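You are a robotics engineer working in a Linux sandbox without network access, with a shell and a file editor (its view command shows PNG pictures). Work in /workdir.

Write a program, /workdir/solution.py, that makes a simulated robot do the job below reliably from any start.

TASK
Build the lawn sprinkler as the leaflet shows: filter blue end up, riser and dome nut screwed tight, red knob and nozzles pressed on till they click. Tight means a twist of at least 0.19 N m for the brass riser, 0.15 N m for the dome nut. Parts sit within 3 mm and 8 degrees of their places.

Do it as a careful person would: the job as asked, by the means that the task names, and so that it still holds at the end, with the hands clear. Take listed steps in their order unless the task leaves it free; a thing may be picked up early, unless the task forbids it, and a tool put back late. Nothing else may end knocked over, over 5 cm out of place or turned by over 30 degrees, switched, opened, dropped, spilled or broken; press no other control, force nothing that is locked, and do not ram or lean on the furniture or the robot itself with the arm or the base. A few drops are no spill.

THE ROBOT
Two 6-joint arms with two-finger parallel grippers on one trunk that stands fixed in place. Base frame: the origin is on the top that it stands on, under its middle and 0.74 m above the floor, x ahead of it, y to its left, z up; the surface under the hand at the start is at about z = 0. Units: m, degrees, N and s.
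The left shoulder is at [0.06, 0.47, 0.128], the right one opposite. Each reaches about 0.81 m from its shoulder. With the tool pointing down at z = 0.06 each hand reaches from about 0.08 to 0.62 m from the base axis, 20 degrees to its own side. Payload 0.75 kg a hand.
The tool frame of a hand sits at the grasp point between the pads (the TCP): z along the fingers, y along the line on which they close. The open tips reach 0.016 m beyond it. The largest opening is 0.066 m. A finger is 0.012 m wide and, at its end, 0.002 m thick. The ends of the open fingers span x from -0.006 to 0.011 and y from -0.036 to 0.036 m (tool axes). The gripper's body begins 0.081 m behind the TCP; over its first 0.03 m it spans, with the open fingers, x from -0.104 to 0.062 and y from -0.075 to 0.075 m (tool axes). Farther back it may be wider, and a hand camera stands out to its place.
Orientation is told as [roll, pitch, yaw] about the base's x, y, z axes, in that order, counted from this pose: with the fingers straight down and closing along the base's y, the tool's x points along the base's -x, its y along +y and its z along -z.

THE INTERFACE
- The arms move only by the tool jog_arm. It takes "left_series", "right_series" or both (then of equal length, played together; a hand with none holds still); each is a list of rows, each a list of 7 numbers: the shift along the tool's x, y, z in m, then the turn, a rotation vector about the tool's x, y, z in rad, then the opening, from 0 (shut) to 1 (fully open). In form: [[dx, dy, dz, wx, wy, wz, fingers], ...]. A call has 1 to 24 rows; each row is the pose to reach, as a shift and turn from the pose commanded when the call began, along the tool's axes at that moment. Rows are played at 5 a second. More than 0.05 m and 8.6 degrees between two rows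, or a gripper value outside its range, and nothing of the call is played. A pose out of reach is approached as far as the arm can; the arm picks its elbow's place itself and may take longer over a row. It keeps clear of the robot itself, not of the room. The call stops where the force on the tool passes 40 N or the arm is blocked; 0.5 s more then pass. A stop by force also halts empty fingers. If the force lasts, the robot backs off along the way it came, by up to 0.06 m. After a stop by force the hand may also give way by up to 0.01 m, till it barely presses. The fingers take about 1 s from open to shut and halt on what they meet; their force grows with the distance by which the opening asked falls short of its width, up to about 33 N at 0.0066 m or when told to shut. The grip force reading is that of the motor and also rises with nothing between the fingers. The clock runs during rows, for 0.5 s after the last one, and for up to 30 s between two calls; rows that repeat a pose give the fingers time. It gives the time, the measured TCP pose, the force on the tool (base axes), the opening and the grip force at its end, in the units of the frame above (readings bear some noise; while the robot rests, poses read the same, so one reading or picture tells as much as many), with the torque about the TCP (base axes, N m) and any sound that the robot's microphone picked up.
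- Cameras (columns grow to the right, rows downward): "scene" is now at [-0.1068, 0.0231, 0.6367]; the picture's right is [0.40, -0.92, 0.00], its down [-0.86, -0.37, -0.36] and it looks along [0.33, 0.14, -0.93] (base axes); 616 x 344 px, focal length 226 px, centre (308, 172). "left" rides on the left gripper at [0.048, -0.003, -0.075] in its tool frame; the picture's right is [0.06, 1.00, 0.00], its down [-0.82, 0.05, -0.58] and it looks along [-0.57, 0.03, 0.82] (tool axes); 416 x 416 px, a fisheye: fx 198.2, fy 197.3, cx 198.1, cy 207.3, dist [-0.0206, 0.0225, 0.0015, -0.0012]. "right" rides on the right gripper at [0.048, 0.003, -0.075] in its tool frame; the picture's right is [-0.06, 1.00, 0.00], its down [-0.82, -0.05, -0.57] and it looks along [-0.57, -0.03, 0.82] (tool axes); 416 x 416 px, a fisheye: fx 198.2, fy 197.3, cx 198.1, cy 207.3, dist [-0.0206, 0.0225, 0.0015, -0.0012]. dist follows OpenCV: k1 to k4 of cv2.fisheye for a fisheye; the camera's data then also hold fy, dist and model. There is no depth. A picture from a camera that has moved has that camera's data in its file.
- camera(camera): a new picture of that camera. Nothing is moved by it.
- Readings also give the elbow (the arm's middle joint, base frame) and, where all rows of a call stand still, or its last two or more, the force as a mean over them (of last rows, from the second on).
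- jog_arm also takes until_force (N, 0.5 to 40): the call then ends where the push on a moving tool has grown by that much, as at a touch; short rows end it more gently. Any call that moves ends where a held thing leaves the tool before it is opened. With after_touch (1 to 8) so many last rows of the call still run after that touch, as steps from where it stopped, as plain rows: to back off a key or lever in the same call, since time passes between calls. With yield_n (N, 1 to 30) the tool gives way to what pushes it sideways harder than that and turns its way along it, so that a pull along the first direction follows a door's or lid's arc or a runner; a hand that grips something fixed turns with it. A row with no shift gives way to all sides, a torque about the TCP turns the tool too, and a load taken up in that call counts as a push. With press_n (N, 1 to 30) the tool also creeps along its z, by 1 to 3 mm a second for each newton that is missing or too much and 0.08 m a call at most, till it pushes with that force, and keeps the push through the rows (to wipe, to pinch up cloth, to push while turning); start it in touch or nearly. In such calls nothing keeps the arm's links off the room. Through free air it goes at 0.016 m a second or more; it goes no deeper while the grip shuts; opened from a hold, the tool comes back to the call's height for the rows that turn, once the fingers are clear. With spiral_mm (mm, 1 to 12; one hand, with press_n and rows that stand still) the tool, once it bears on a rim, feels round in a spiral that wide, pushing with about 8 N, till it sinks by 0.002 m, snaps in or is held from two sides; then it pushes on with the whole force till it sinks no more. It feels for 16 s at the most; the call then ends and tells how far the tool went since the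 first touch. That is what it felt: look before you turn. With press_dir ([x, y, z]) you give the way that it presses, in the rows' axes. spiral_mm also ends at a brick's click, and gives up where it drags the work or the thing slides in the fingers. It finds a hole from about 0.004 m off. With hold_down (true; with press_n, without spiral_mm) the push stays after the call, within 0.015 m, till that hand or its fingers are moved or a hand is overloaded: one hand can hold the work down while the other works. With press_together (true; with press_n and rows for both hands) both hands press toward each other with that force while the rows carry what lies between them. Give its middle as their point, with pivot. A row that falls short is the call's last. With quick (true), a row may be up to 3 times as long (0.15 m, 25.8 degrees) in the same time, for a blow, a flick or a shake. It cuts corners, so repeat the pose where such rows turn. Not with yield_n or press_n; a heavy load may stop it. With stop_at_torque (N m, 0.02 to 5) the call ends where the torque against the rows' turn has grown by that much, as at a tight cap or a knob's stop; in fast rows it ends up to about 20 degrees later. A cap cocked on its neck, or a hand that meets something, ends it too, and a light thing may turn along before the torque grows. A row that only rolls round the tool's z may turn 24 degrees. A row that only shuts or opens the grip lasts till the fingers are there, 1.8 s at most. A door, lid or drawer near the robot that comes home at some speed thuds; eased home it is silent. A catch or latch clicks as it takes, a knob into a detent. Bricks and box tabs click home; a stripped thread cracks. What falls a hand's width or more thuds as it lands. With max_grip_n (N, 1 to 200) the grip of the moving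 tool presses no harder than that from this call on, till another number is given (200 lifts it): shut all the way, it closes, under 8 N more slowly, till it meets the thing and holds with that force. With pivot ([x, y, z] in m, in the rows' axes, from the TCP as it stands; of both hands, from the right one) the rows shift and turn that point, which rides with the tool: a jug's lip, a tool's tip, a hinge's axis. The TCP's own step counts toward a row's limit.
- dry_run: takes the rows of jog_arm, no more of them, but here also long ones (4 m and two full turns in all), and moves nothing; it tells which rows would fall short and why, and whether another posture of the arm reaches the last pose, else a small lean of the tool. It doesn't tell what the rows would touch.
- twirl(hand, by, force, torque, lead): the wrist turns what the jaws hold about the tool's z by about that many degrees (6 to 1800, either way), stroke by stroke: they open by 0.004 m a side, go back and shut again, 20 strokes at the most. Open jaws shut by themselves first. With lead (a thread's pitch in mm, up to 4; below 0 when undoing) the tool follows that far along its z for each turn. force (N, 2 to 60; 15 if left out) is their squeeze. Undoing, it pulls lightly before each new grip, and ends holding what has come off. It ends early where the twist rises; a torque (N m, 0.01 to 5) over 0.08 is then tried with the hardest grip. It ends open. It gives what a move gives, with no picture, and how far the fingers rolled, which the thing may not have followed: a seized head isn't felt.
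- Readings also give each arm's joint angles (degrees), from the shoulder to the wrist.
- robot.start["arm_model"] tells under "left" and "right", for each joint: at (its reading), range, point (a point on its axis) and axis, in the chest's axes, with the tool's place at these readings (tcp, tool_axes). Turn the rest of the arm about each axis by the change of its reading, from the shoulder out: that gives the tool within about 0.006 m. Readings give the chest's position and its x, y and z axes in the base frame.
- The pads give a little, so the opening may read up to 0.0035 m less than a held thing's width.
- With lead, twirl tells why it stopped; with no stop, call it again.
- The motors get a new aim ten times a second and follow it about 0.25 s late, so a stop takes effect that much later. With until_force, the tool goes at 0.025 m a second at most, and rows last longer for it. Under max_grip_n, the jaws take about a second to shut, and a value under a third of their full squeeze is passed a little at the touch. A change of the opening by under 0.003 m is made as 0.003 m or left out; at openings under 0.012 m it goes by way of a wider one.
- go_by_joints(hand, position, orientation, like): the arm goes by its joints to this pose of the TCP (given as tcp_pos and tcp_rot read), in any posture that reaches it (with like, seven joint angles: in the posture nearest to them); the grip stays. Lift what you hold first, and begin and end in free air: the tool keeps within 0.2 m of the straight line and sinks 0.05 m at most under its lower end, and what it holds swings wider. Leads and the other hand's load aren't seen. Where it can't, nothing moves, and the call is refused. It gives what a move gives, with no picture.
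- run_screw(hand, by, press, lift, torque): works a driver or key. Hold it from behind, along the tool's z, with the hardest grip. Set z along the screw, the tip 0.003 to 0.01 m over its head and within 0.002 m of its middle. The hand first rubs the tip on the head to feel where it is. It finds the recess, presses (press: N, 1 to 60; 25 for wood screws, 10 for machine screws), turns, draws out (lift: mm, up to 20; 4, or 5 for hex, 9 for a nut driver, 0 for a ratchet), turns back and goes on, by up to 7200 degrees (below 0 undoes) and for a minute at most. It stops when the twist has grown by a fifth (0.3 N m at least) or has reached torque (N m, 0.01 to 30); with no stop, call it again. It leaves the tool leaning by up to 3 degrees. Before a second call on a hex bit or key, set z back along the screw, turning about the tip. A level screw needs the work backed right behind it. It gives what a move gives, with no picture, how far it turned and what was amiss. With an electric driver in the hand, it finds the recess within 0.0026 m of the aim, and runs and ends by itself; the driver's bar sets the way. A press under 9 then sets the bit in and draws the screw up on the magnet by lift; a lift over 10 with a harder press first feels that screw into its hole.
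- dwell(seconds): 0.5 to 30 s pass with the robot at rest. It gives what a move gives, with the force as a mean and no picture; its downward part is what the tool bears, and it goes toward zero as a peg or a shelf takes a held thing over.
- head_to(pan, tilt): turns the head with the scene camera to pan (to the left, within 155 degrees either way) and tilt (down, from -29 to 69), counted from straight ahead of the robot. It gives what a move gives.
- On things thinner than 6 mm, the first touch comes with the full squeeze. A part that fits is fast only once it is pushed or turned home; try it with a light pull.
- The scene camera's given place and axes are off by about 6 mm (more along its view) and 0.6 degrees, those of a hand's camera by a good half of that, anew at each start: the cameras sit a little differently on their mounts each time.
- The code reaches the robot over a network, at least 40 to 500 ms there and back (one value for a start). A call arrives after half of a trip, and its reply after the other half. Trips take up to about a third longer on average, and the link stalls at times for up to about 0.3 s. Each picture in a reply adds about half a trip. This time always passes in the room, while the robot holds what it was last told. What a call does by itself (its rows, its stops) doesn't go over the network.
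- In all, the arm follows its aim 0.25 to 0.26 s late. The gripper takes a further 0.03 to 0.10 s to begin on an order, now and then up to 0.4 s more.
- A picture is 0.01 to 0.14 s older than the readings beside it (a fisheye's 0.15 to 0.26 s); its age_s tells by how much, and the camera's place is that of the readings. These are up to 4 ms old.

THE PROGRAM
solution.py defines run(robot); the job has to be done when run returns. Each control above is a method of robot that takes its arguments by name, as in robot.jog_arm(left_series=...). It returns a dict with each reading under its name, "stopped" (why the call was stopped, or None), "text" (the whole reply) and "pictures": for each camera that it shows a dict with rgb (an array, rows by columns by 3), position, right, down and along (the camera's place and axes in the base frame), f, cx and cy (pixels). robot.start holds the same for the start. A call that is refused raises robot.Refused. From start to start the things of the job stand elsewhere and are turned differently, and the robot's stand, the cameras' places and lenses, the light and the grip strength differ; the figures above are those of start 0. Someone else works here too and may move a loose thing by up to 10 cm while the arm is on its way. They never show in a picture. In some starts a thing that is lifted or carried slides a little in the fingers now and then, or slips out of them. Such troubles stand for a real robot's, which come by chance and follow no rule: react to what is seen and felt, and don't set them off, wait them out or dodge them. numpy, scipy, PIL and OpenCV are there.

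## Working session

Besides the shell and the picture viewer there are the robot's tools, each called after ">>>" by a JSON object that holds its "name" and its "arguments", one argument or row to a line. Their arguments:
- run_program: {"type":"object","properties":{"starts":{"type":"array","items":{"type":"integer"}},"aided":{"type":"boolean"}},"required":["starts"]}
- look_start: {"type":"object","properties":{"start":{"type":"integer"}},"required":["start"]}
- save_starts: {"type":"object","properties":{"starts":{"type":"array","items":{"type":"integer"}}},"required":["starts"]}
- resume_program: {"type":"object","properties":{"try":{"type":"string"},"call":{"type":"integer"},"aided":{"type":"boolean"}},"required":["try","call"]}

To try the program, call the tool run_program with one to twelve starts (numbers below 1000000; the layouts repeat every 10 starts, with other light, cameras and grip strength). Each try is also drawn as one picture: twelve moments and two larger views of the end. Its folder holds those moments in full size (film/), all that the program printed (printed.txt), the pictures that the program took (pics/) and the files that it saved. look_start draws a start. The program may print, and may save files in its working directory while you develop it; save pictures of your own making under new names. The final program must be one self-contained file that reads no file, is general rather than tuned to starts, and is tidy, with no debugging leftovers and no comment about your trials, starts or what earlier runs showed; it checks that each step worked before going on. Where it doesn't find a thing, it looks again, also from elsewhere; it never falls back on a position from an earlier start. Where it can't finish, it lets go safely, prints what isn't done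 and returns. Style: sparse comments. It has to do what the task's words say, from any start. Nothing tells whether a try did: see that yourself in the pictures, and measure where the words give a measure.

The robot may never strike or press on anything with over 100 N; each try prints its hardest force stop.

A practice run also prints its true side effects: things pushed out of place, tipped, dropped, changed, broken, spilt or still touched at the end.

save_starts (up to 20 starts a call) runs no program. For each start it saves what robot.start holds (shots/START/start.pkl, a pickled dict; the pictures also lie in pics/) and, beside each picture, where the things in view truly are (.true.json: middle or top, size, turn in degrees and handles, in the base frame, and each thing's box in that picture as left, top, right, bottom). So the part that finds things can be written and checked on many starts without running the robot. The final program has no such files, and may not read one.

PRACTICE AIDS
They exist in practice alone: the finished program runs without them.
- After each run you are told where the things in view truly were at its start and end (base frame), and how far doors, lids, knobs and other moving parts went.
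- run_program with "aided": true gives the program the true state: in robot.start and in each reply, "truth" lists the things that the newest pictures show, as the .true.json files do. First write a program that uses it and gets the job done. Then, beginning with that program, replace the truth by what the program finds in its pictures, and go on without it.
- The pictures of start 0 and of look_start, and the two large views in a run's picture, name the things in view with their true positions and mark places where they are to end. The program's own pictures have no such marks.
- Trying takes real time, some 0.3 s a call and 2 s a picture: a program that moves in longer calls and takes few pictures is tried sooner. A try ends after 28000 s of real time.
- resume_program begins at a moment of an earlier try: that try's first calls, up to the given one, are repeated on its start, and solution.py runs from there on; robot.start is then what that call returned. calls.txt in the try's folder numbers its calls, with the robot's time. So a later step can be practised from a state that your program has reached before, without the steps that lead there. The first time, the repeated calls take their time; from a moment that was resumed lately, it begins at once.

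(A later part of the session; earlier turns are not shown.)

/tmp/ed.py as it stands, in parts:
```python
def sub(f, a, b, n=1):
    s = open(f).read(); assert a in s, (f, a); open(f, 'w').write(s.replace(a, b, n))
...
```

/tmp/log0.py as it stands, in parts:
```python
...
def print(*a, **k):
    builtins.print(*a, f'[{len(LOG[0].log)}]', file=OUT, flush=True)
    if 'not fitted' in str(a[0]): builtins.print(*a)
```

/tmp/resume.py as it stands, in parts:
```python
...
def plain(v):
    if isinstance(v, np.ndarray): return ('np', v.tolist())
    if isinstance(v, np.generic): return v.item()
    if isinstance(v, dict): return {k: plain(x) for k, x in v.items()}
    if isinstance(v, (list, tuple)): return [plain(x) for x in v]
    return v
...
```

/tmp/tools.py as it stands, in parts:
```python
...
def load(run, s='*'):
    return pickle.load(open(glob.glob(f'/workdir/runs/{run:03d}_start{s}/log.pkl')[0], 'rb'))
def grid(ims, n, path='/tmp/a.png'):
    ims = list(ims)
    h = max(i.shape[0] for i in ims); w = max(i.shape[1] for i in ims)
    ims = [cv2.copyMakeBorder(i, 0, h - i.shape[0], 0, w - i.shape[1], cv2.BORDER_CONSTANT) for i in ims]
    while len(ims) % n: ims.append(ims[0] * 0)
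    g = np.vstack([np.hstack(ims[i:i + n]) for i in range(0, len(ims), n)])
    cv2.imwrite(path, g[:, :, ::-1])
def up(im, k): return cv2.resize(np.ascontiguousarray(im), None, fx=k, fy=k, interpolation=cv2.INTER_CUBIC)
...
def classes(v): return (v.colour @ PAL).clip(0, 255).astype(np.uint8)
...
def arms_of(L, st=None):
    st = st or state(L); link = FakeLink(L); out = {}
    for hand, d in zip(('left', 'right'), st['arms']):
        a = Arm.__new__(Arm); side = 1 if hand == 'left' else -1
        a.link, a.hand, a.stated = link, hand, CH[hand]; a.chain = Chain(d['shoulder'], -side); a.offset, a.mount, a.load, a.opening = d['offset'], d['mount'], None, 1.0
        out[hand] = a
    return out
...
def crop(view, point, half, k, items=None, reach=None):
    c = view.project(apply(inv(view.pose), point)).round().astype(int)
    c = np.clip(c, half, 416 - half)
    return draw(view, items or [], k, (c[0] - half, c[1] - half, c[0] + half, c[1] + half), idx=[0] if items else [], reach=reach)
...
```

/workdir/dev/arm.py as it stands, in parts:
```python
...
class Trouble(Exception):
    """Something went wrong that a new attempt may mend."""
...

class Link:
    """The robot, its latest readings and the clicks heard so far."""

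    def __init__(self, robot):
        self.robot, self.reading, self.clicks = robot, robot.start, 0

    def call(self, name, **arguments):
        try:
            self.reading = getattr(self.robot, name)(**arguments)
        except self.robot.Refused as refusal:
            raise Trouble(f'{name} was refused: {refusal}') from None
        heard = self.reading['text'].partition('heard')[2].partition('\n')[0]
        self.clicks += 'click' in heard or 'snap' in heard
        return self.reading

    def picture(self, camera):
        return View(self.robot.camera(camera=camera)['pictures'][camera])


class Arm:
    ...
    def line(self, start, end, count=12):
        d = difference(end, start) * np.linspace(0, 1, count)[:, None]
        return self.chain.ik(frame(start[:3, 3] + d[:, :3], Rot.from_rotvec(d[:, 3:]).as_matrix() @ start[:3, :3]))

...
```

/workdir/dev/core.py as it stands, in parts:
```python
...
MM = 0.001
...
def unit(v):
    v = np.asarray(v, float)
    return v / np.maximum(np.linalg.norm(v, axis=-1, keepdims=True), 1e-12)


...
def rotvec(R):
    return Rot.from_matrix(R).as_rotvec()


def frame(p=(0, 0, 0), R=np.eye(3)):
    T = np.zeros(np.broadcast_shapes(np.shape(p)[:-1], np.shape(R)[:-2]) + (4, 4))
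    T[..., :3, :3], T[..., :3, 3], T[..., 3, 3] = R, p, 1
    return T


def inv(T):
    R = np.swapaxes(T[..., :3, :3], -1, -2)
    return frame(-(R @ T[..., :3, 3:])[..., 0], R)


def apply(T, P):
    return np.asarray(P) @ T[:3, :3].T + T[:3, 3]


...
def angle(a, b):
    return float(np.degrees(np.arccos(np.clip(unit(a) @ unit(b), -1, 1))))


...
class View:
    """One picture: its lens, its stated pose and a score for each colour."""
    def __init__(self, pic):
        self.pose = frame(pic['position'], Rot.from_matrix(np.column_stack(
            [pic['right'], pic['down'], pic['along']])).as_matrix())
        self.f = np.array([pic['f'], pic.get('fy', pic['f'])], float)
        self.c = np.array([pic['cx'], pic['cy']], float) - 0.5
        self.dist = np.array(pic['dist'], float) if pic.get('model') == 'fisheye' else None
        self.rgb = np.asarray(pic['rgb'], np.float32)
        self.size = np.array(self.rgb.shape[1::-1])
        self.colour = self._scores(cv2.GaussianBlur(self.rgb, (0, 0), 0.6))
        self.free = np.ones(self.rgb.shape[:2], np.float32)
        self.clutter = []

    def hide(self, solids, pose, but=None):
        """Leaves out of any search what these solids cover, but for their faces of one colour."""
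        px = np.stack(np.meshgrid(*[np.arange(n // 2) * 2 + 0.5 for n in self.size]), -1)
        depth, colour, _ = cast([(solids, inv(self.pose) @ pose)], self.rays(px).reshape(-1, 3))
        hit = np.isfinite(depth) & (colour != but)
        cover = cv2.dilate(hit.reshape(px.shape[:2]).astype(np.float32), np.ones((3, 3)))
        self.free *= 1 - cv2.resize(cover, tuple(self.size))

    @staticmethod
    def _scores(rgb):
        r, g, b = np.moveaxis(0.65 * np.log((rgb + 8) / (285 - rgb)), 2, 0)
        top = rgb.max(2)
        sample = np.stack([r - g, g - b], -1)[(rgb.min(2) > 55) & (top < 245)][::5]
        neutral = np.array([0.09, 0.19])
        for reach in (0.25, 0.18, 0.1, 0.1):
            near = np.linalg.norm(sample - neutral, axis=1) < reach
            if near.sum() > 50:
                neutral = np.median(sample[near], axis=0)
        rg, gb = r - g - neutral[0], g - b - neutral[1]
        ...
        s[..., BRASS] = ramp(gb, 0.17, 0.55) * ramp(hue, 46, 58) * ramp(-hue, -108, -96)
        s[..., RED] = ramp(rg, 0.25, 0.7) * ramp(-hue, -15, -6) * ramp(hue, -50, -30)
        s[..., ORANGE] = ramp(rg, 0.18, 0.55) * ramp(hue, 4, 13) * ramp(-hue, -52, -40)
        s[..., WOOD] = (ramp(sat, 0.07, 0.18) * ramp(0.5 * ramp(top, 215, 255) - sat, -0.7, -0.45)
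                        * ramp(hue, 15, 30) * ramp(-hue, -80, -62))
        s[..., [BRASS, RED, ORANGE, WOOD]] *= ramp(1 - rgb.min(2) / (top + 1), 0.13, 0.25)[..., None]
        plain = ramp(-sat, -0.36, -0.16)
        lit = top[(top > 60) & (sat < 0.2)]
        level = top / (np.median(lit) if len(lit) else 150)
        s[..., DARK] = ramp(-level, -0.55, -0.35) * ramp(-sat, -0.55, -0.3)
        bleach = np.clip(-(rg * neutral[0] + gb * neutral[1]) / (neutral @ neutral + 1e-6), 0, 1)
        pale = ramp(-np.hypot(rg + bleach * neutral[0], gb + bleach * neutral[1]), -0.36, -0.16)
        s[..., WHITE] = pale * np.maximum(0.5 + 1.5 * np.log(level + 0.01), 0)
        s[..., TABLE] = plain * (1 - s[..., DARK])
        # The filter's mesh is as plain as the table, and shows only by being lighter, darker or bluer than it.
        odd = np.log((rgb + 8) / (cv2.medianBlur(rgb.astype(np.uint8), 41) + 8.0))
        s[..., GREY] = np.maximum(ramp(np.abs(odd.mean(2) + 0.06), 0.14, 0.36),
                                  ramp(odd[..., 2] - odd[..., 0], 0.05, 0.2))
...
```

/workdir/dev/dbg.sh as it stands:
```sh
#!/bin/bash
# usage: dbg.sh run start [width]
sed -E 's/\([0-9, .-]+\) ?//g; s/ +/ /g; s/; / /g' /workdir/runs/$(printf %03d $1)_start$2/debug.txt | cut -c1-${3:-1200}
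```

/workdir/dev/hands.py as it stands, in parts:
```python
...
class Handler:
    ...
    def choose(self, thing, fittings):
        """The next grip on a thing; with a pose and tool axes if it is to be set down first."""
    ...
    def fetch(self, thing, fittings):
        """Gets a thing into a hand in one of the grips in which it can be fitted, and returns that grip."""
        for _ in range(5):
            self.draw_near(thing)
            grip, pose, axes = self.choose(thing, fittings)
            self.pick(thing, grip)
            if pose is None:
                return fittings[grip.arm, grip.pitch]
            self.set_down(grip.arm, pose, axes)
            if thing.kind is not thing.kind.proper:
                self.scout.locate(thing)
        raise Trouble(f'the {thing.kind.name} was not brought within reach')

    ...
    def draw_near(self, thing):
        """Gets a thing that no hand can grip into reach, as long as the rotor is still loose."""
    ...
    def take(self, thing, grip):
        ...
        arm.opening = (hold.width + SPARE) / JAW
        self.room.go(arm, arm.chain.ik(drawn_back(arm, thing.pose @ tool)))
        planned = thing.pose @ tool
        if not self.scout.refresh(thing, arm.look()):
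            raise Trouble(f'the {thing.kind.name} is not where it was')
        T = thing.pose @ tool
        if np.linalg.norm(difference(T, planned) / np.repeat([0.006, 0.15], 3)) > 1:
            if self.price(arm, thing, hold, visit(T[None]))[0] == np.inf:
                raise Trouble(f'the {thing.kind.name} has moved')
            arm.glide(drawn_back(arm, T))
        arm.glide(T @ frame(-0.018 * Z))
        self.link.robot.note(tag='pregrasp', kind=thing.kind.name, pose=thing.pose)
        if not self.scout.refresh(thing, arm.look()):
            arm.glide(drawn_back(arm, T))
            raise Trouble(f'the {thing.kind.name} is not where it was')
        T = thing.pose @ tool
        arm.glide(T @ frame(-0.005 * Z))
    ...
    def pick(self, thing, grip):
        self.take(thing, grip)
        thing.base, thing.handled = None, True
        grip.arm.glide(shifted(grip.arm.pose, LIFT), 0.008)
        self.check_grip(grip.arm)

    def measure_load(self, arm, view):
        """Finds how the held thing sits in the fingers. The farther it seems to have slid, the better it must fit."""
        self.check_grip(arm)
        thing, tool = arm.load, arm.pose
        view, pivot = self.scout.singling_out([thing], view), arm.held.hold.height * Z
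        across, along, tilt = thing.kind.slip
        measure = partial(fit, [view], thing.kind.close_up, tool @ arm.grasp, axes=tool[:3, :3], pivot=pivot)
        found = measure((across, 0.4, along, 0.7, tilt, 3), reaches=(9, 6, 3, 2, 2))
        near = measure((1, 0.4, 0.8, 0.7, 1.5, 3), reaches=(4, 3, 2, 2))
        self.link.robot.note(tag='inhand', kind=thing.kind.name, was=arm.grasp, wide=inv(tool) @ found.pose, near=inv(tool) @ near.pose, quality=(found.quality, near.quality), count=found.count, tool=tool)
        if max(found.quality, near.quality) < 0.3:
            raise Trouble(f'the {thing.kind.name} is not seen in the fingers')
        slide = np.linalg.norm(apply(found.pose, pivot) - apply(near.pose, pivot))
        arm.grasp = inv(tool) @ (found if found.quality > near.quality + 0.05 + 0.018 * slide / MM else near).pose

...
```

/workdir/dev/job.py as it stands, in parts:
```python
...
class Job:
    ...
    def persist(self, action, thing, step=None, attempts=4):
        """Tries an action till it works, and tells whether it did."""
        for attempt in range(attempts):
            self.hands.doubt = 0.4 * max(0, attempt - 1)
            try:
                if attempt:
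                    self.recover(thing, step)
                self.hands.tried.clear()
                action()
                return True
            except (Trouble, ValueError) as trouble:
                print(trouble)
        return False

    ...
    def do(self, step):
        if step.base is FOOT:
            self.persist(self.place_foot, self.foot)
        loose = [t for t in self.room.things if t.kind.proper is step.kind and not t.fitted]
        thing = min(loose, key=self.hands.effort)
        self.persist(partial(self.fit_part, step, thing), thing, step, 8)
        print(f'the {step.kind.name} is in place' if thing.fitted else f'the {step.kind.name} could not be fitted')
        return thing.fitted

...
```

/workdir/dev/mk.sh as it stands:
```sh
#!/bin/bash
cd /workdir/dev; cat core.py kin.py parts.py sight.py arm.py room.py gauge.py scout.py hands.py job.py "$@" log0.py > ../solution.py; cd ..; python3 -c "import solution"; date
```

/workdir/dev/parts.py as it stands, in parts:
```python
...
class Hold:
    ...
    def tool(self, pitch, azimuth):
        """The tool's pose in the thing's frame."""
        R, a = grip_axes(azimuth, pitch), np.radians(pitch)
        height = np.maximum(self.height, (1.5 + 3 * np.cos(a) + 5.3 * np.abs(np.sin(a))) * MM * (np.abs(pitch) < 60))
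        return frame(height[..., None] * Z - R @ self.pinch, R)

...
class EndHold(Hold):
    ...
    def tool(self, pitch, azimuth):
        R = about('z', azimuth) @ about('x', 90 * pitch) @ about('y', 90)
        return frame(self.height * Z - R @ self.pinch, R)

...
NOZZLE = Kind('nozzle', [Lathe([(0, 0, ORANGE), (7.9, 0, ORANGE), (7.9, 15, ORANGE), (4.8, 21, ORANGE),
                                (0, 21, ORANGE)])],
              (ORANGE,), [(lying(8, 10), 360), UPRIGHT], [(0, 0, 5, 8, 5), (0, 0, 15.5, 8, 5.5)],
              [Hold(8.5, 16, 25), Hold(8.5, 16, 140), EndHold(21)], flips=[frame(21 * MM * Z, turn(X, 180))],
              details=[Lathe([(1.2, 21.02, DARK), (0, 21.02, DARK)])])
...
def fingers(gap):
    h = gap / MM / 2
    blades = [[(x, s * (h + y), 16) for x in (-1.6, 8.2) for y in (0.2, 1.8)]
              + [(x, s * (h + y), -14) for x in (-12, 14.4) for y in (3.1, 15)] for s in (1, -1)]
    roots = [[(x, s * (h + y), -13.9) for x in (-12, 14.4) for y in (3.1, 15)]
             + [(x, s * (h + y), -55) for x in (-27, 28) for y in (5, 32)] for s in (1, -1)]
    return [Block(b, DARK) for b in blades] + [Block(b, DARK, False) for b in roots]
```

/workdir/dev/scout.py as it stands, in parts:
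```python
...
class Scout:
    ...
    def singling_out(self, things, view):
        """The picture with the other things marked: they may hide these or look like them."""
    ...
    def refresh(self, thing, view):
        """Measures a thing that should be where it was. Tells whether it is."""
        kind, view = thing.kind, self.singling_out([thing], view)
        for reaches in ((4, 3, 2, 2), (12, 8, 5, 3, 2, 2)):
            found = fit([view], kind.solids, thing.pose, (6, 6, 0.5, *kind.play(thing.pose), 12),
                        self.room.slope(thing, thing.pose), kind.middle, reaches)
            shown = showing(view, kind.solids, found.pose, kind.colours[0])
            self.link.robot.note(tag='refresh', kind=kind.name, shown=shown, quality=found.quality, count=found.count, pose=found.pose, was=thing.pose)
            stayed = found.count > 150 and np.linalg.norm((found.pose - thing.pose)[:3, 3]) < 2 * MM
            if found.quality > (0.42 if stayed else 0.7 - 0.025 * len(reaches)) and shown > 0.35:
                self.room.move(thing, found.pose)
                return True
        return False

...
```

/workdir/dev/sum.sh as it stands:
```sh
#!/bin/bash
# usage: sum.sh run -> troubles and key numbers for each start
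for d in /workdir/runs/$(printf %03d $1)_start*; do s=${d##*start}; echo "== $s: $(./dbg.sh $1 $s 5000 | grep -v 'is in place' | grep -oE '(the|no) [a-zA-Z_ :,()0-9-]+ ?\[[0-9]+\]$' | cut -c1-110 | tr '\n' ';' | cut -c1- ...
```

View /tmp/b.png

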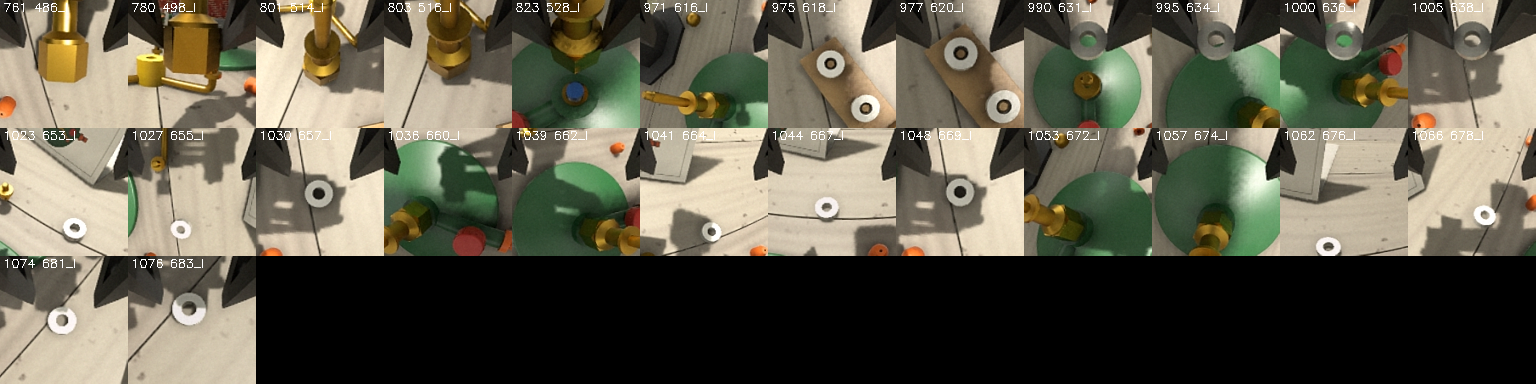

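View /tmp/a.png

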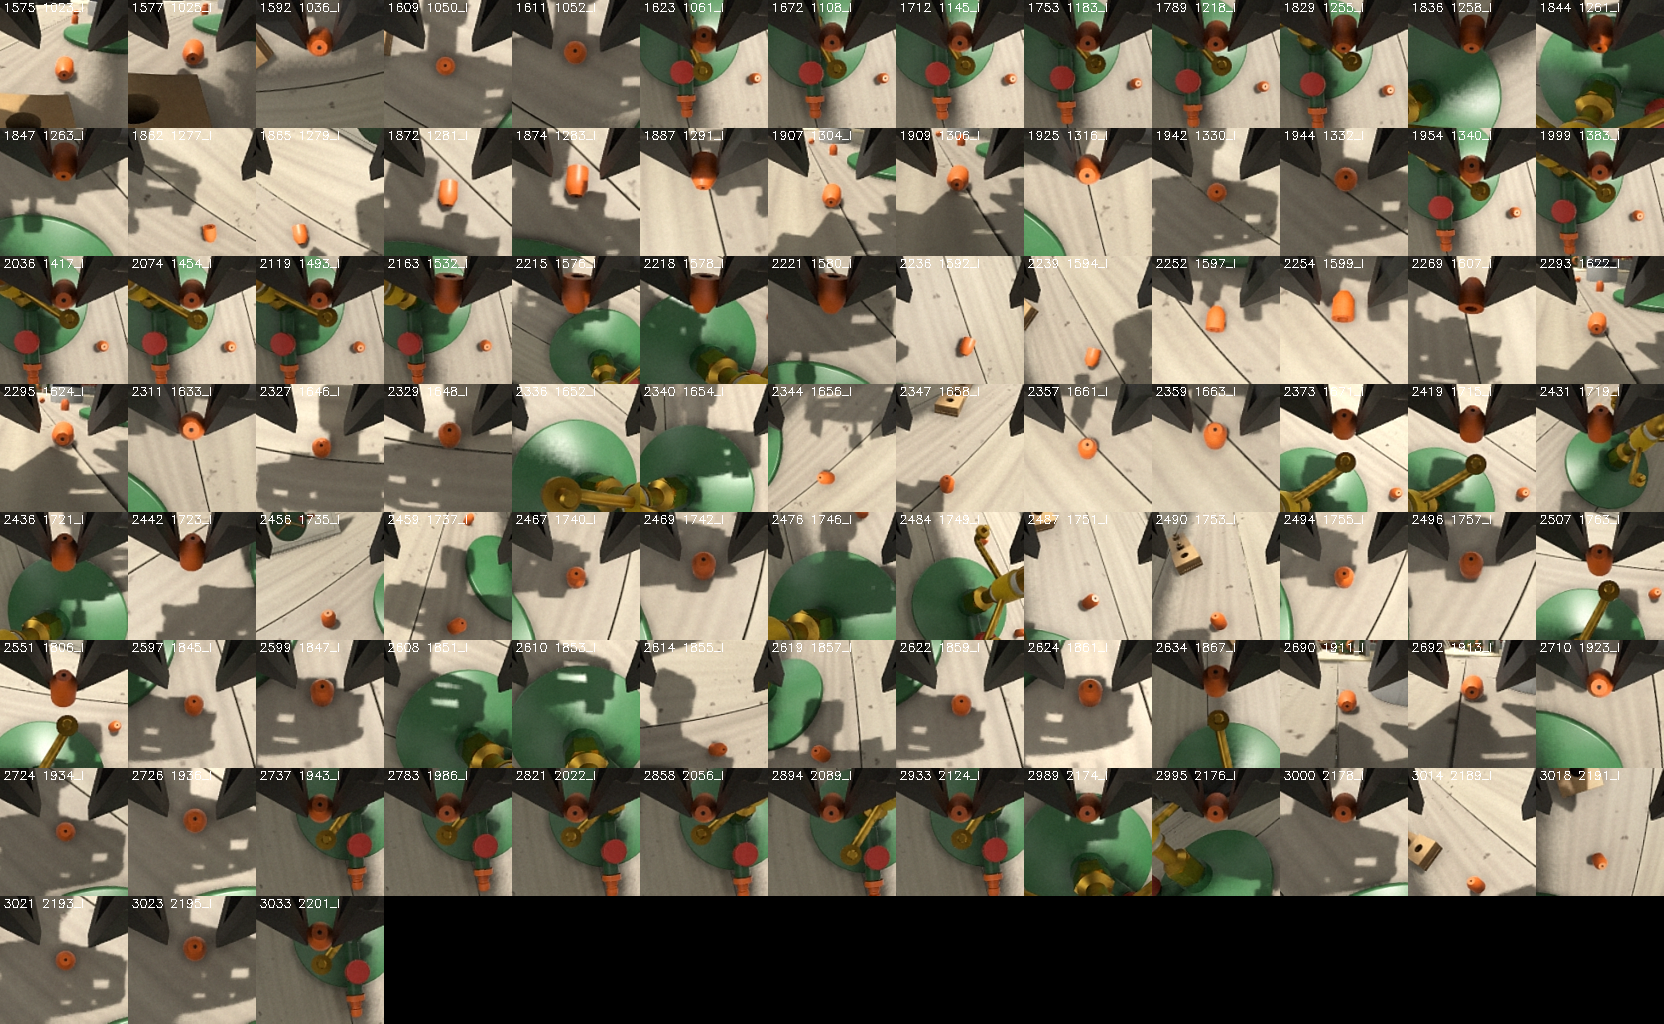

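```bash
cd /workdir/dev; export PYTHONPATH=$PYTHONPATH:.; cat > c1.py <<'E'
from tools import *
import sys
d = sys.argv[1] + '/pics/'
ims = []; cl = []
for name in sys.argv[2:]:
    name += '_left'
    pic = json.load(open(d + name + '.json')); pic['rgb'] = cv2.imread(d + name + '.png')[:, :, ::-1]
    v = View(pic)
    f = lambda im: up(im[::-1, ::-1][195:285, 173:263], 2)
    ims.append(f(pic['rgb'])); cl.append(f(classes(v)))
grid(ims + cl, len(ims))
E
python3 c1.py ../runs/059_start166 631 657 1061 1340 1648 1742 1943 1986
```

```text
(no output)
```

View /tmp/a.png

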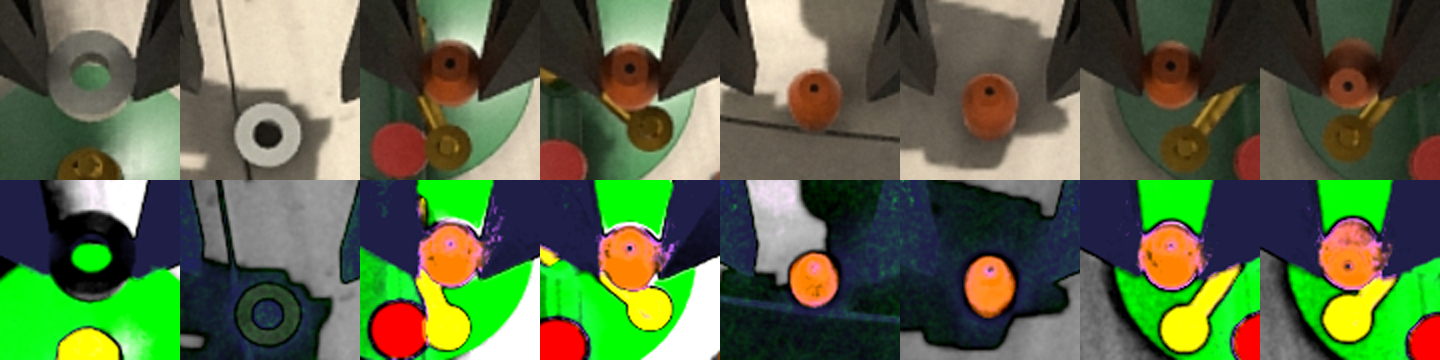

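```bash
cd /workdir/dev; export PYTHONPATH=$PYTHONPATH:.; mkdir -p bak13; cp core.py kin.py parts.py sight.py arm.py room.py gauge.py scout.py hands.py job.py main.py bak13/; python3 - <<'E'
from ed import *
sub('core.py', "        self.colour = self._scores(cv2.GaussianBlur(self.rgb, (0, 0), 0.6))\n", "        self.colour = self._scores(1.0)\n")
sub('core.py', """    @staticmethod
    def _scores(rgb):
""", """    def shaded(self):
        \"\"\"The picture with its colours judged for what lies in a shadow.\"\"\"
        view = copy(self)
        view.colour = self._scores(0.55)
        return view

    def _scores(self, light):
        rgb = cv2.GaussianBlur(self.rgb, (0, 0), 0.6)
""")
sub('core.py', "        level = top / (np.median(lit) if len(lit) else 150)\n", "        level = top / (np.median(lit) if len(lit) else 150) / light\n")
sub('scout.py', """        kind, view = thing.kind, self.singling_out([thing], view)
        for reaches in ((4, 3, 2, 2), (12, 8, 5, 3, 2, 2)):
""", """        kind, plain = thing.kind, self.singling_out([thing], view)
        for view, reaches in product((plain, plain.shaded()), ((4, 3, 2, 2), (12, 8, 5, 3, 2, 2))):
""")
sub('hands.py', """        measure = partial(fit, [view], thing.kind.close_up, tool @ arm.grasp, axes=tool[:3, :3], pivot=pivot)
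        found = measure((across, 0.4, along, 0.7, tilt, 3), reaches=(9, 6, 3, 2, 2))
        near = measure((1, 0.4, 0.8, 0.7, 1.5, 3), reaches=(4, 3, 2, 2))
""", """
        def measure(view):
            placed = partial(fit, [view], thing.kind.close_up, tool @ arm.grasp, axes=tool[:3, :3], pivot=pivot)
            return (placed((across, 0.4, along, 0.7, tilt, 3), reaches=(9, 6, 3, 2, 2)),
                    placed((1, 0.4, 0.8, 0.7, 1.5, 3), reaches=(4, 3, 2, 2)))

        found, near = measure(view)
        if max(found.quality, near.quality) < 0.4:
            found, near = max((found, near), measure(view.shaded()), key=lambda fits: max(f.quality for f in fits))
""")
sub('arm.py', '''class Link:''', '''class Moved(Trouble):
    """A thing was seen where the planned grip no longer suits it."""


class Link:''')
sub('hands.py', "raise Trouble(f'the {thing.kind.name} has moved')", "raise Moved(f'the {thing.kind.name} has moved')")
sub('hands.py', """        for _ in range(5):
            self.draw_near(thing)
            grip, pose, axes = self.choose(thing, fittings)
            self.pick(thing, grip)
            if pose is None:
""", """        for _ in range(7):
            self.draw_near(thing)
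            grip, pose, axes = self.choose(thing, fittings)
            try:
                self.pick(thing, grip)
            except Moved:
                continue
            if pose is None:
""")
sub('job.py', "thing, step, 8)", "thing, step, 12)")
sub('job.py', "self.hands.doubt = 0.4 * max(0, attempt - 1)", "self.hands.doubt = 0.4 * np.clip(attempt - 1, 0, 5)")
E
grep -n "^from\|^import" core.py head.py; ./mk.sh main.py
```

```text
core.py:1:from collections import namedtuple
core.py:2:from contextlib import contextmanager, suppress
core.py:3:from copy import copy
core.py:4:from functools import cached_property, partial
core.py:5:from itertools import product
core.py:7:import cv2
core.py:8:import numpy as np
core.py:9:from scipy.optimize import least_squares
core.py:10:from scipy.spatial import ConvexHull
core.py:11:from scipy.spatial.transform import Rotation as Rot
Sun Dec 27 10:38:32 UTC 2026
```

>>> {"name": "run_program", "arguments": {
  "starts": [166,165],
  "aided": true
}}

```text
start 166: the program ran to its end; ended at 1764 s after 1104 calls; force stops 0; side effects: none; picture: runs/060_start166/film.png
truly, at the start (base frame, m): sprinkler foot middle [0.191, 0.141, 0.023], turned -138.0 degrees; water filter middle [0.287, 0.236, 0.018], turned 124.0 degrees; nylon bush middle [0.398, 0.469, 0.018], turned -112.0 degrees; nylon bush middle [0.38, 0.423, 0.018], turned -112.0 degrees; sprinkler rotor middle [0.028, -0.174, 0.016], turned 146.0 degrees; brass riser middle [0.141, 0.334, 0.013], turned -4.0 degrees; spray nozzle middle [0.037, 0.165, 0.008], turned -126.0 degrees; spray nozzle middle [-0.019, 0.211, 0.008], turned 99.0 degrees; spray nozzle middle [0.093, -0.022, 0.008], turned -139.0 degrees; dome nut middle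 [0.191, 0.42, 0.012], turned -55.0 degrees; flow knob middle [0.442, 0.353, 0.008], turned 166.0 degrees; parts board middle [0.379, 0.421, 0.01], turned -112.0 degrees; leaflet middle [0.525, 0.07, 0.133], turned -151.0 degrees
truly, at the end (base frame, m): sprinkler foot middle [0.153, 0.191, 0.023], turned -138.0 degrees; sprinkler rotor middle [0.152, 0.204, 0.118], turned 94.0 degrees; brass riser middle [0.168, 0.205, 0.091], turned -119.0 degrees; spray nozzle middle [0.198, 0.266, 0.137], turned 28.0 degrees; spray nozzle middle [0.207, 0.149, 0.137], turned 111.0 degrees; spray nozzle middle [0.101, 0.2, 0.137], turned 48.0 degrees; dome nut middle [0.168, 0.205, 0.151], turned -149.0 degrees; flow knob middle [0.122, 0.164, 0.044], turned 165.0 degrees

start 165: the program ran to its end; ended at 2228 s after 1205 calls; force stops 0; side effects: none; picture: runs/060_start165/film.png
truly, at the start (base frame, m): sprinkler foot middle [0.318, 0.022, 0.023], turned -44.0 degrees; water filter middle [0.299, -0.126, 0.018], turned -99.0 degrees; nylon bush middle [0.531, -0.18, 0.018], turned 127.0 degrees; nylon bush middle [0.501, -0.139, 0.018], turned 127.0 degrees; sprinkler rotor middle [0.133, 0.171, 0.016], turned -128.0 degrees; brass riser middle [0.518, -0.263, 0.013], turned -54.0 degrees; spray nozzle middle [0.16, 0.34, 0.008], turned 23.0 degrees; spray nozzle middle [0.075, 0.01, 0.008], turned -69.0 degrees; spray nozzle middle [0.099, 0.345, 0.008], turned 23.0 degrees; dome nut middle [0.598, -0.139, 0.012], turned 161.0 degrees; flow knob middle [0.397, -0.219, 0.008], turned -31.0 degrees; parts board middle [0.5, -0.138, 0.01], turned 127.0 degrees; leaflet middle [0.183, -0.297, 0.133], turned 150.0 degrees
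truly, at the end (base frame, m): sprinkler foot middle [0.318, 0.024, 0.023], turned -47.0 degrees; nylon bush middle [0.303, 0.04, 0.134], turned 174.0 degrees; sprinkler rotor middle [0.319, 0.035, 0.118], turned -107.0 degrees; brass riser middle [0.303, 0.04, 0.091], turned 119.0 degrees; spray nozzle middle [0.253, -0.007, 0.137], turned 50.0 degrees; spray nozzle middle [0.287, 0.106, 0.137], turned 50.0 degrees; spray nozzle middle [0.368, 0.02, 0.137], turned 113.0 degrees; dome nut middle [0.303, 0.04, 0.151], turned 117.0 degrees; flow knob middle [0.346, -0.006, 0.044], turned -76.0 degrees
```

```bash
cd /workdir/dev; export PYTHONPATH=$PYTHONPATH:.; ./sum.sh 60; cat > rf2.py <<'E'
from tools import *
import sys
L = load(int(sys.argv[1]), sys.argv[2]); out = []; line = []
for i, (n, kw, r) in enumerate(L):
    if n == 'camera' and line: out.append(' '.join(line)); line = []
    if n == 'note' and kw.get('tag') == 'refresh': line.append(f"{kw['kind'][-4:] if not line else ''} {kw['quality']:.2f}/{kw['shown']:.2f}")
    if n == 'note' and kw.get('tag') == 'inhand': line.append(f"IN-{kw['kind'][-4:]} {kw['quality'][0]:.2f},{kw['quality'][1]:.2f}")
print(' | '.join(out))
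E
python3 rf2.py 60 166; ./dbg.sh 60 166 900 | tail -4 | cut -c1-600
```

```text
== 165: the left arm was held up: stopped in row 24 (left hand): the held thing left the tool the commanded pose is no;the sprinkler is built [2008];
== 166: the sprinkler is built [1817];
zzle 0.98/0.93 | zzle 0.89/0.91 | IN-zzle 0.93,0.93 | zzle 0.98/0.87 | zzle 0.96/0.77 | IN-zzle 0.97,0.97 | knob 0.76/0.94 | knob 0.85/0.94 | IN-knob 0.86,0.87 | lter 0.98/0.94 | lter 0.96/0.97 | IN-lter 0.61,0.60 | iser 0.86/0.92 | iser 0.81/0.92 | IN-iser 0.89,0.89 | iser 0.79/0.89 | iser 0.76/0.91 | IN-iser 0.75,0.74 | iser 0.66/0.78 | iser 0.64/0.80 | IN-iser 0.55,0.52 | bush 0.80/1.04 | bush 0.73/0.88 | IN-bush 0.59,0.61 | otor 0.90/0.94 | otor 0.88/0.95 | IN-otor 0.84,0.84 | otor 0.71/0.82 | otor 0.61/0.82 | IN-otor 0.86,0.86 | bush 0.79/1.10 | bush 0.79/0.88 | IN-bush 0.60,0.61 |  nut 0.99/0.92 |  nut 0.99/0.93 | IN- nut 0.66,0.65 |  nut 0.91/0.78 |  nut 0.85/0.81 | IN- nut 0.76,0.79 | zzle 0.83/0.90 | zzle 0.91/0.88 | IN-zzle 0.91,0.93 | zzle 0.99/0.89 | zzle 0.99/0.86 | IN-zzle 0.90,0.86 | zzle 0.92/0.94 | zzle 0.90/0.87 | IN-zzle 0.57,0.54 | zzle 0.61/0.73 | zzle 0.39/0.61  0.39/0.61  0.60/0.63 | IN-zzle 0.94,0.97 | zzle 0.92/0.96 | zzle 0.87/0.97 | IN-zzle 0.93,0.94 | zzle 0.89/0.89 | zzle 0.84/0.85
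spin [ 9 8 8 7 7 7 3 8 9 10 10 9] take nozzle l 55 2.6 set [31. 28.] up take nozzle l -5 0.6 gate [0. 0.] left [-0.5 -0.9 4.1] -0.1,-0.2 -0.2,-0.2 -0.1,-0.1 -0.0,-0.1 0.5,-0.1 2.9,0.4 2.9,0.5 3.0,0.8 9 128.0 0 13 126.4 0 17 121.8 1  the nozzle is in place [1538]
spin [10 10 10 9 8 7 2 7 7 8 8 9] take nozzle l -45 2.6 set [31. 24.] up take nozzle l -5 0.6 gate [-0.1 -0. ] left [ 1.5 -0.7 2.7] 0.0,-0.1 0.0,-0.1 -0.3,-0.1 -0.3,-0.0 -0.2,-0.0 0.1,-0.1 0.6,-0.0 2.5,-0.1 2.5,-0.1 2.6,-0.1 9 127.9 0 2.2,0.9 2.3,0.9 2.3,1.1 9 126.0 0 13 124.6 0 17 123.3 0 21 120.3 1  the nozzle is in place [1683]
spin [9 8 8 9 9 9 5 8 8 8 8 8] take nozzle l 45 2.8 set [31. 14.] up take nozzle l -17 0.8 gate [-0.5 -0.2] left [-0.5 -2.2 3.4] 0.0,0.0 -0.0,-0.1 0.0,-0.0 0.1,-0.0 0.1,-0.1 0.1,-0.1 0.1,-0.2 0.3,-0.3 2.2,-0.3 2.2,-0.1 2.3,0.1 9 128.6 0 13 127.9 0 17 125.9 0 21 122.2 1  the nozzle is in place [1814]
the sprinkler is built [1817]
```

```bash
cd /workdir/dev; export PYTHONPATH=$PYTHONPATH:.; cat > c2.py <<'E'
from tools import *
import sys
L = load(60, 166); a = arms_of(L)['left']
d = '/workdir/runs/059_start166/pics/'
ims = []
for series in ((1061, 1108, 1145, 1183, 1218), (1340, 1383, 1417, 1493, 1532), (1943, 1986, 2022, 2056, 2089)):
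    grasp = None
    for name in series:
        name = f'{name}_left'
        pic = json.load(open(d + name + '.json')); pic['rgb'] = cv2.imread(d + name + '.png')[:, :, ::-1]
        v = View(pic); tool = v.pose @ inv(a.mount)
        v.clutter = [(fingers(0.0145), inv(a.mount))]
        pivot = NOZZLE.final.height * Z
        if grasp is None:
            pitch = np.degrees(np.arcsin(-tool[2, 0])) * -1
            best = min((NOZZLE.final.tool(p, NOZZLE.final.azimuths[0]) for p in NOZZLE.final.pitches), key=lambda T: angle((tool @ inv(T))[:3, 2], Z))
            grasp = inv(best); g0 = grasp
        placed = partial(fit, [v], NOZZLE.close_up, tool @ grasp, axes=tool[:3, :3], pivot=pivot)
        found = placed((4, 0.4, 4, 0.7, 10, 3), reaches=(9, 6, 3, 2, 2)); near = placed((1, 0.4, 0.8, 0.7, 1.5, 3), reaches=(4, 3, 2, 2))
        def say(f):
            G = inv(tool) @ f.pose
            return f"q{f.quality:.2f} n{f.count} d{((apply(G, pivot) - apply(g0, pivot)) / MM).round(1)} t{np.degrees(rotvec(G[:3, :3] @ g0[:3, :3].T))[1]:.0f}"
        slide = np.linalg.norm(apply(found.pose, pivot) - apply(near.pose, pivot))
        pick = found if found.quality > near.quality + 0.05 + 0.018 * slide / MM else near
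        print(name, 'wide', say(found), '| near', say(near), 'W' if pick is found else 'n')
        grasp = inv(tool) @ pick.pose
        ims.append(crop(v, apply(pick.pose, pivot), 26, 4, [(NOZZLE.close_up, inv(v.pose) @ pick.pose)] + v.clutter))
grid(ims, 5)
E
python3 c2.py; sed -n 1,92p parts.py | grep -n "class Hold" -A42
```

```text
1061_left wide q0.80 n47 d[-6.6  0.3 12.1] t3 | near q0.79 n62 d[-1.1  0.1  0.8] t-1 n
1108_left wide q0.60 n64 d[-0.3  0.1 -3. ] t-0 | near q0.52 n61 d[-2.   0.3  0.3] t1 n
1145_left wide q0.55 n63 d[-0.1 -0.  -4. ] t1 | near q0.49 n61 d[-2.2  0.1 -0.6] t3 n
1183_left wide q0.57 n64 d[-0.4 -0.1 -3.9] t1 | near q0.59 n62 d[-2.   0.  -1.3] t3 n
1218_left wide q0.59 n81 d[-1.2 -0.2 -3.4] t5 | near q0.60 n64 d[-2.  -0.2 -2.2] t5 n
1340_left wide q0.84 n63 d[-0.3  0.2  2.3] t1 | near q0.86 n63 d[0.3 0.  1.1] t0 n
1383_left wide q0.64 n62 d[ 0.1  0.1 -3. ] t-1 | near q0.62 n63 d[-1.1  0.3 -0.2] t-0 n
1417_left wide q0.61 n60 d[ 0.  -0.1 -2.8] t-2 | near q0.56 n61 d[-0.8 -0.  -1. ] t-1 n
1493_left wide q0.69 n52 d[-2.2  0.5  3.2] t3 | near q0.61 n62 d[-0.2  0.2 -1. ] t1 n
1532_left wide q0.48 n80 d[-1.2  0.6  1.8] t20 | near q0.46 n59 d[ 1.6  0.5 -0.1] t3 n
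1943_left wide q0.87 n47 d[-5.2  0.2 11.3] t5 | near q0.83 n62 d[-0.6 -0.1  1.5] t1 n
1986_left wide q0.66 n60 d[-0.2  0.   1.7] t-3 | near q0.67 n60 d[-0.6  0.1  2.1] t-1 n
2022_left wide q0.63 n62 d[ 0.7 -0.1  0.1] t-4 | near q0.64 n61 d[-0.1  0.   1.5] t-3 n
2056_left wide q0.66 n63 d[ 0.8 -0.2 -0.1] t-4 | near q0.65 n62 d[ 0.3 -0.1  0.8] t-3 n
2089_left wide q0.63 n62 d[ 0.  -0.1  1.1] t-3 | near q0.62 n61 d[ 0.2 -0.1  0.9] t-4 n
45:class Hold:
46-    """A way of pinching a thing: how far up its axis, how wide it is there, how far the hand may lean from it."""
47-
48-    def __init__(self, height, width, lean, azimuths=range(0, 360, 10), centred=False, least=0, risk=0.0):
49-        self.height, self.width, self.azimuths = height * MM, width * MM, np.array(azimuths, float)
50-        self.pitches = np.array([s * p for p in PITCHES if least <= p <= lean for s in ((1, -1) if p else (1,))], float)
51-        self.pinch, self.risk = np.array([0 if centred else 2.7, 0, 13]) * MM, risk
52-
53-    def tool(self, pitch, azimuth):
54-        """The tool's pose in the thing's frame."""
55-        R, a = grip_axes(azimuth, pitch), np.radians(pitch)
56-        height = np.maximum(self.height, (1.5 + 3 * np.cos(a) + 5.3 * np.abs(np.sin(a))) * MM * (np.abs(pitch) < 60))
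57-        return frame(height[..., None] * Z - R @ self.pinch, R)
58-
59-    def level(self, pitch):
60-        """The same, on the side that is up when the thing lies."""
61-        return self.tool(pitch, 180.0 * (pitch < 0))
62-
63-
64-class EndHold(Hold):
65-    """Pinching a lying thing from end to end; the sign of the pitch tells which way round."""
66-
67-    def __init__(self, length):
68-        super().__init__(length / 2, length, 0, risk=1.5)
69-        self.pitches = np.array([1.0, -1.0])
70-
71-    def tool(self, pitch, azimuth):
72-        R = about('z', azimuth) @ about('x', 90 * pitch) @ about('y', 90)
73-        return frame(self.height * Z - R @ self.pinch, R)
74-
75-    def level(self, pitch):
76-        return self.tool(pitch, 0.0)
77-
78-
79-class BarbHold(Hold):
80-    """Pinching the rotor by the collar of a barb."""
81-
82-    def __init__(self, barb):
83-        super().__init__(21, 15.8, 55)
84-        self.barb = barb * MM
85-
86-    def tool(self, pitch, azimuth):
87-        return shifted(super().tool(pitch, azimuth), self.barb)
```

View /tmp/a.png

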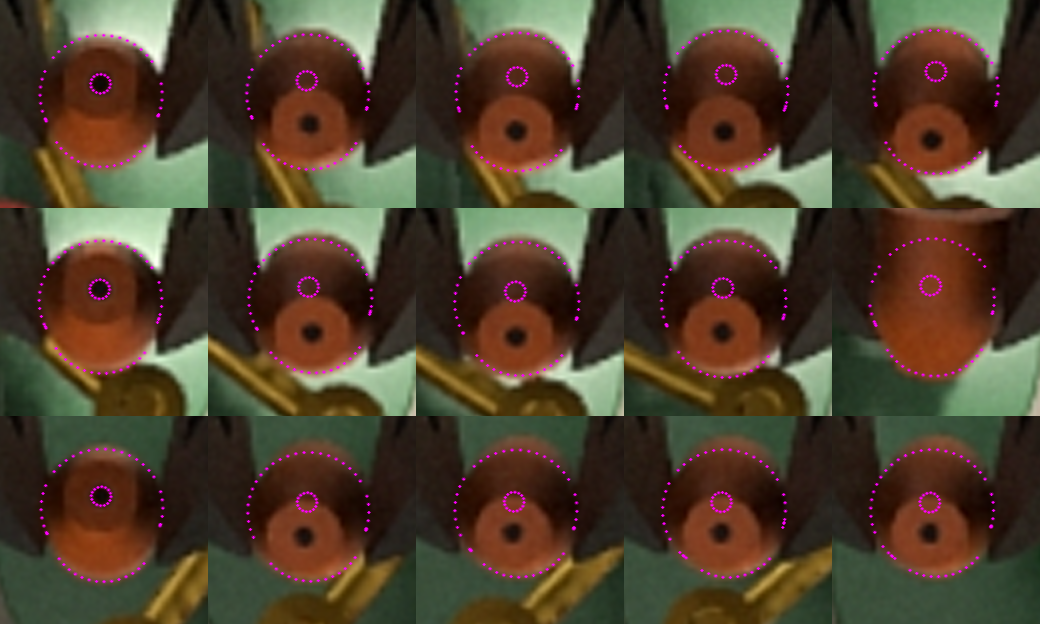

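```bash
cd /workdir/dev; export PYTHONPATH=$PYTHONPATH:.; ls ../runs/*/log.pkl | sed 's/.*runs.//; s/_start.*//' | uniq -c | tr '\n' ' ' | tail -c 400; cat > z1.py <<'E'
from tools import *
import sys
rows = []
for run in map(int, sys.argv[1:]):
    for d in sorted(glob.glob(f'/workdir/runs/{run:03d}_start*/log.pkl')):
        L = pickle.load(open(d, 'rb')); s = d.split('start')[1].split('/')[0]
        trials = []; fresh = True
        for i, (n, kw, r) in enumerate(L):
            if n == 'note':
                t = kw.get('tag')
                if t == 'inhand': tool = kw['tool']; G = kw['near']
                if t == 'pregrasp': fresh = True
                if t == 'foot' and 'kind' not in kw: foot = kw['pose']
                if t == 'mark' and kw.get('kind') == 'nozzle':
                    out = unit((kw['pose'] - foot)[:3, 3] * [1, 1, 0])
                    trials.append(dict(run=run, s=s, i=i, fresh=fresh, ok=False, x=unit(tool[:3, 0] * [1, 1, 0]) @ out, pitch=np.degrees(np.arcsin(tool[2, 0])), grip=None)); fresh = False
            elif n == 'jog_arm' and trials and not fresh:
                h = 'left' if 'left_series' in kw else 'right'
                if trials[-1]['grip'] is None: trials[-1]['grip'] = r[h + '_grasp_force']
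                if 'click' in r['text'].partition('heard')[2].partition('\n')[0]: trials[-1]['ok'] = True
        rows += trials
pickle.dump(rows, open('z1.pkl', 'wb'))
first = [t for t in rows if t['fresh']]
for lo, hi in ((-1.01, -0.8), (-0.8, -0.4), (-0.4, 0.4), (0.4, 0.8), (0.8, 1.01)):
    a = [t for t in first if lo < t['x'] <= hi]; b = [t for t in rows if not t['fresh'] and lo < t['x'] <= hi]
    print(lo, hi, 'first', sum(t['ok'] for t in a), '/', len(a), 'later', sum(t['ok'] for t in b), '/', len(b))
print([(t['run'], t['s'], round(t['x'], 1), round(t['pitch']), t['grip']) for t in first if not t['ok']])
print(np.percentile([t['grip'] for t in first if t['grip']], [0, 25, 50, 75, 100]))
E
timeout 570 python3 z1.py 45 46 47 49 52 53 55 56 60
```

```text
021       1 022       1 023       1 024       1 025       1 026       1 027       1 028       1 029       1 030       1 031       6 032       1 033       1 034       1 035       1 036       1 037       6 038       1 039       1 040       6 041       8 042      11 043       7 044       7 045       2 046       1 047       1 049       1 051       4 052       4 053       9 055       6 056       2 060 -1.01 -0.8 first 0 / 10 later 0 / 0
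-0.8 -0.4 first 0 / 10 later 0 / 3
-0.4 0.4 first 0 / 26 later 0 / 0
0.4 0.8 first 0 / 7 later 0 / 0
0.8 1.01 first 0 / 18 later 0 / 2
[(45, '59', np.float64(0.4), 5, 28.1), (45, '59', np.float64(-0.6), 0, 28.0), (45, '59', np.float64(1.0), 5, 28.4), (45, '65', np.float64(-0.6), 5, 32.8), (45, '65', np.float64(1.0), 10, 33.0), (45, '65', np.float64(0.3), 5, 33.4), (45, '66', np.float64(-0.0), 5, 31.0), (45, '66', np.float64(-0.9), 5, 31.2), (45, '67', np.float64(0.8), 10, 32.8), (45, '67', np.float64(0.0), 10, 32.5), (45, '67', np.float64(-0.8), 5, 32.7), (45, '68', np.float64(-1.0), 0, 33.3), (45, '68', np.float64(0.4), 5, 32.4), (45, '68', np.float64(0.7), 5, 33.2), (45, '69', np.float64(0.4), 10, 28.1), (45, '69', np.float64(-0.6), 0, 27.9), (45, '69', np.float64(1.0), 5, 27.7), (45, '70', np.float64(-0.8), 5, 29.5), (45, '70', np.float64(1.0), 25, 28.9), (45, '70', np.float64(-0.0), 10, 29.0), (46, '66', np.float64(-0.1), 5, 31.3), (46, '66', np.float64(-0.9), 5, 31.0), (46, '66', np.float64(1.0), 17, 30.7), (55, '130', np.float64(-0.8), 5, 33.3), (55, '130', np.float64(1.0), 25, 33.6), (55, '130', np.float64(-0.2), 10, 32.3), (55, '132', np.float64(-0.4), 5, 32.6), (55, '132', np.float64(0.3), 10, 32.7), (55, '132', np.float64(-0.8), 5, 33.2), (55, '134', np.float64(1.0), 5, 27.1), (55, '134', np.float64(0.0), 10, 26.5), (55, '134', np.float64(-0.1), 0, 26.9), (55, '135', np.float64(-0.6), 5, 24.6), (55, '135', np.float64(1.0), 10, 24.8), (55, '135', np.float64(0.3), 5, 24.6), (55, '136', np.float64(-0.0), 5, 33.5), (55, '136', np.float64(-0.9), 5, 32.9), (55, '136', np.float64(1.0), 17, 32.9), (55, '137', np.float64(0.3), 5, 33.2), (55, '137', np.float64(0.7), 5, 32.5), (55, '137', np.float64(-1.0), 0, 32.9), (55, '138', np.float64(-0.3), 0, 33.4), (55, '138', np.float64(-0.7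), 0, 33.0), (55, '138', np.float64(1.0), 5, 33.4), (55, '139', np.float64(-0.8), -1, 33.3), (55, '139', np.float64(0.7), 5, 33.4), (55, '139', np.float64(1.0), 10, 33.2), (56, '120', np.float64(-0.8), 5, 32.7), (56, '120', np.float64(1.0), 25, 32.8), (56, '120', np.float64(-0.3), 5, 32.8), (56, '124', np.float64(1.0), 5, 28.7), (56, '124', np.float64(0.0), 10, 28.9), (56, '124', np.float64(-0.1), 0, 29.1), (56, '132', np.float64(-0.3), 5, 32.8), (56, '132', np.float64(0.2), 10, 32.9), (56, '132', np.float64(0.1), 5, 33.0), (56, '133', np.float64(1.0), 17, 27.6), (56, '133', np.float64(-0.2), 10, 27.9), (56, '133', np.float64(0.3), 0, 27.9), (56, '135', np.float64(-0.6), 5, 24.7), (56, '135', np.float64(1.0), 10, 25.2), (56, '135', np.float64(0.3), 5, 24.8), (56, '138', np.float64(-1.0), 0, 32.8), (56, '138', np.float64(0.5), 5, 32.9), (56, '138', np.float64(0.6), 5, 33.0), (60, '165', np.float64(-0.7), 5, 33.0), (60, '165', np.float64(1.0), 10, 32.7), (60, '165', np.float64(0.2), 5, 33.3), (60, '166', np.float64(0.0), 5, 31.1), (60, '166', np.float64(-1.0), 5, 30.5), (60, '166', np.float64(1.0), 17, 31.1)]
[24.6  28.55 32.5  33.   33.6 ]
```

```bash
cd /workdir/dev; export PYTHONPATH=$PYTHONPATH:.; cat > z2.py <<'E'
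from tools import *
import sys, os
mount = arms_of(load(60, 166))['left'].mount
rows = []
for run in map(int, sys.argv[1:]):
    for d in sorted(glob.glob(f'/workdir/runs/{run:03d}_start*')):
        if not os.path.exists(d + '/calls.txt'): continue
        times = [float(l.split()[1]) for l in open(d + '/calls.txt') if l.split()[-1] == 'camera']
        files = sorted([f for f in os.listdir(d + '/pics') if f.endswith('json') and not f.startswith('000') and 'true' not in f], key=lambda f: int(f.split('_')[0]))
        P = []
        for t, f in zip(times, files):
            if 'scene' in f: continue
            p = json.load(open(d + '/pics/' + f))
            tool = frame(p['position'], np.column_stack([p['right'], p['down'], p['along']])) @ inv(mount)
            im = cv2.imread(d + '/pics/' + f[:-4] + 'png').astype(int)[168:184, 190:206].mean((0, 1))
            P.append((t, f, tool, im[2] > 1.6 * im[1] and im[1] > 1.15 * im[0]))
        axis = [T[:3, 3] + T[:3, 2] * 0.013 + unit(T[:3, 0] * [1, 1, 0]) * 0.025 for t, f, T, o in P if not o and 0.17 < T[2, 3] < 0.2 and T[2, 2] < -0.985]
        if not axis: continue
        last = None
        for t, f, T, o in P:
            tip = T[:3, 3] + T[:3, 2] * 0.013 + unit(T[:3, 0] * [1, 1, 0]) * 0.019
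            if o and 0.145 < tip[2] < 0.18 and T[2, 2] < -0.85:
                r = (tip - axis[-1])[:2]
                if 0.05 < np.linalg.norm(r) < 0.09:
                    x = unit(T[:2, 0]) @ unit(r)
                    if last and t - last[0] < 60 and np.linalg.norm(tip - last[1]) < 0.025: rows[-1]['n'] += 1
                    else: rows.append(dict(s=d[-3:], x=x, n=1))
                    last = t, tip
for lo, hi in ((-1.01, -0.8), (-0.8, -0.4), (-0.4, 0.4), (0.4, 0.8), (0.8, 1.01)):
    a = [t for t in rows if lo < t['x'] <= hi]
    print(lo, hi, len(a), [(t['s'], t['n']) for t in a if t['n'] > 1])
E
timeout 570 python3 z2.py 48 50 54 57 58 59
```

```text
-1.01 -0.8 22 [('118', 3), ('118', 2), ('158', 2), ('166', 2)]
-0.8 -0.4 6 [('166', 2)]
-0.4 0.4 35 []
0.4 0.8 14 [('125', 4), ('166', 6), ('166', 6)]
0.8 1.01 37 [('115', 2), ('140', 5), ('150', 2), ('166', 6)]
```

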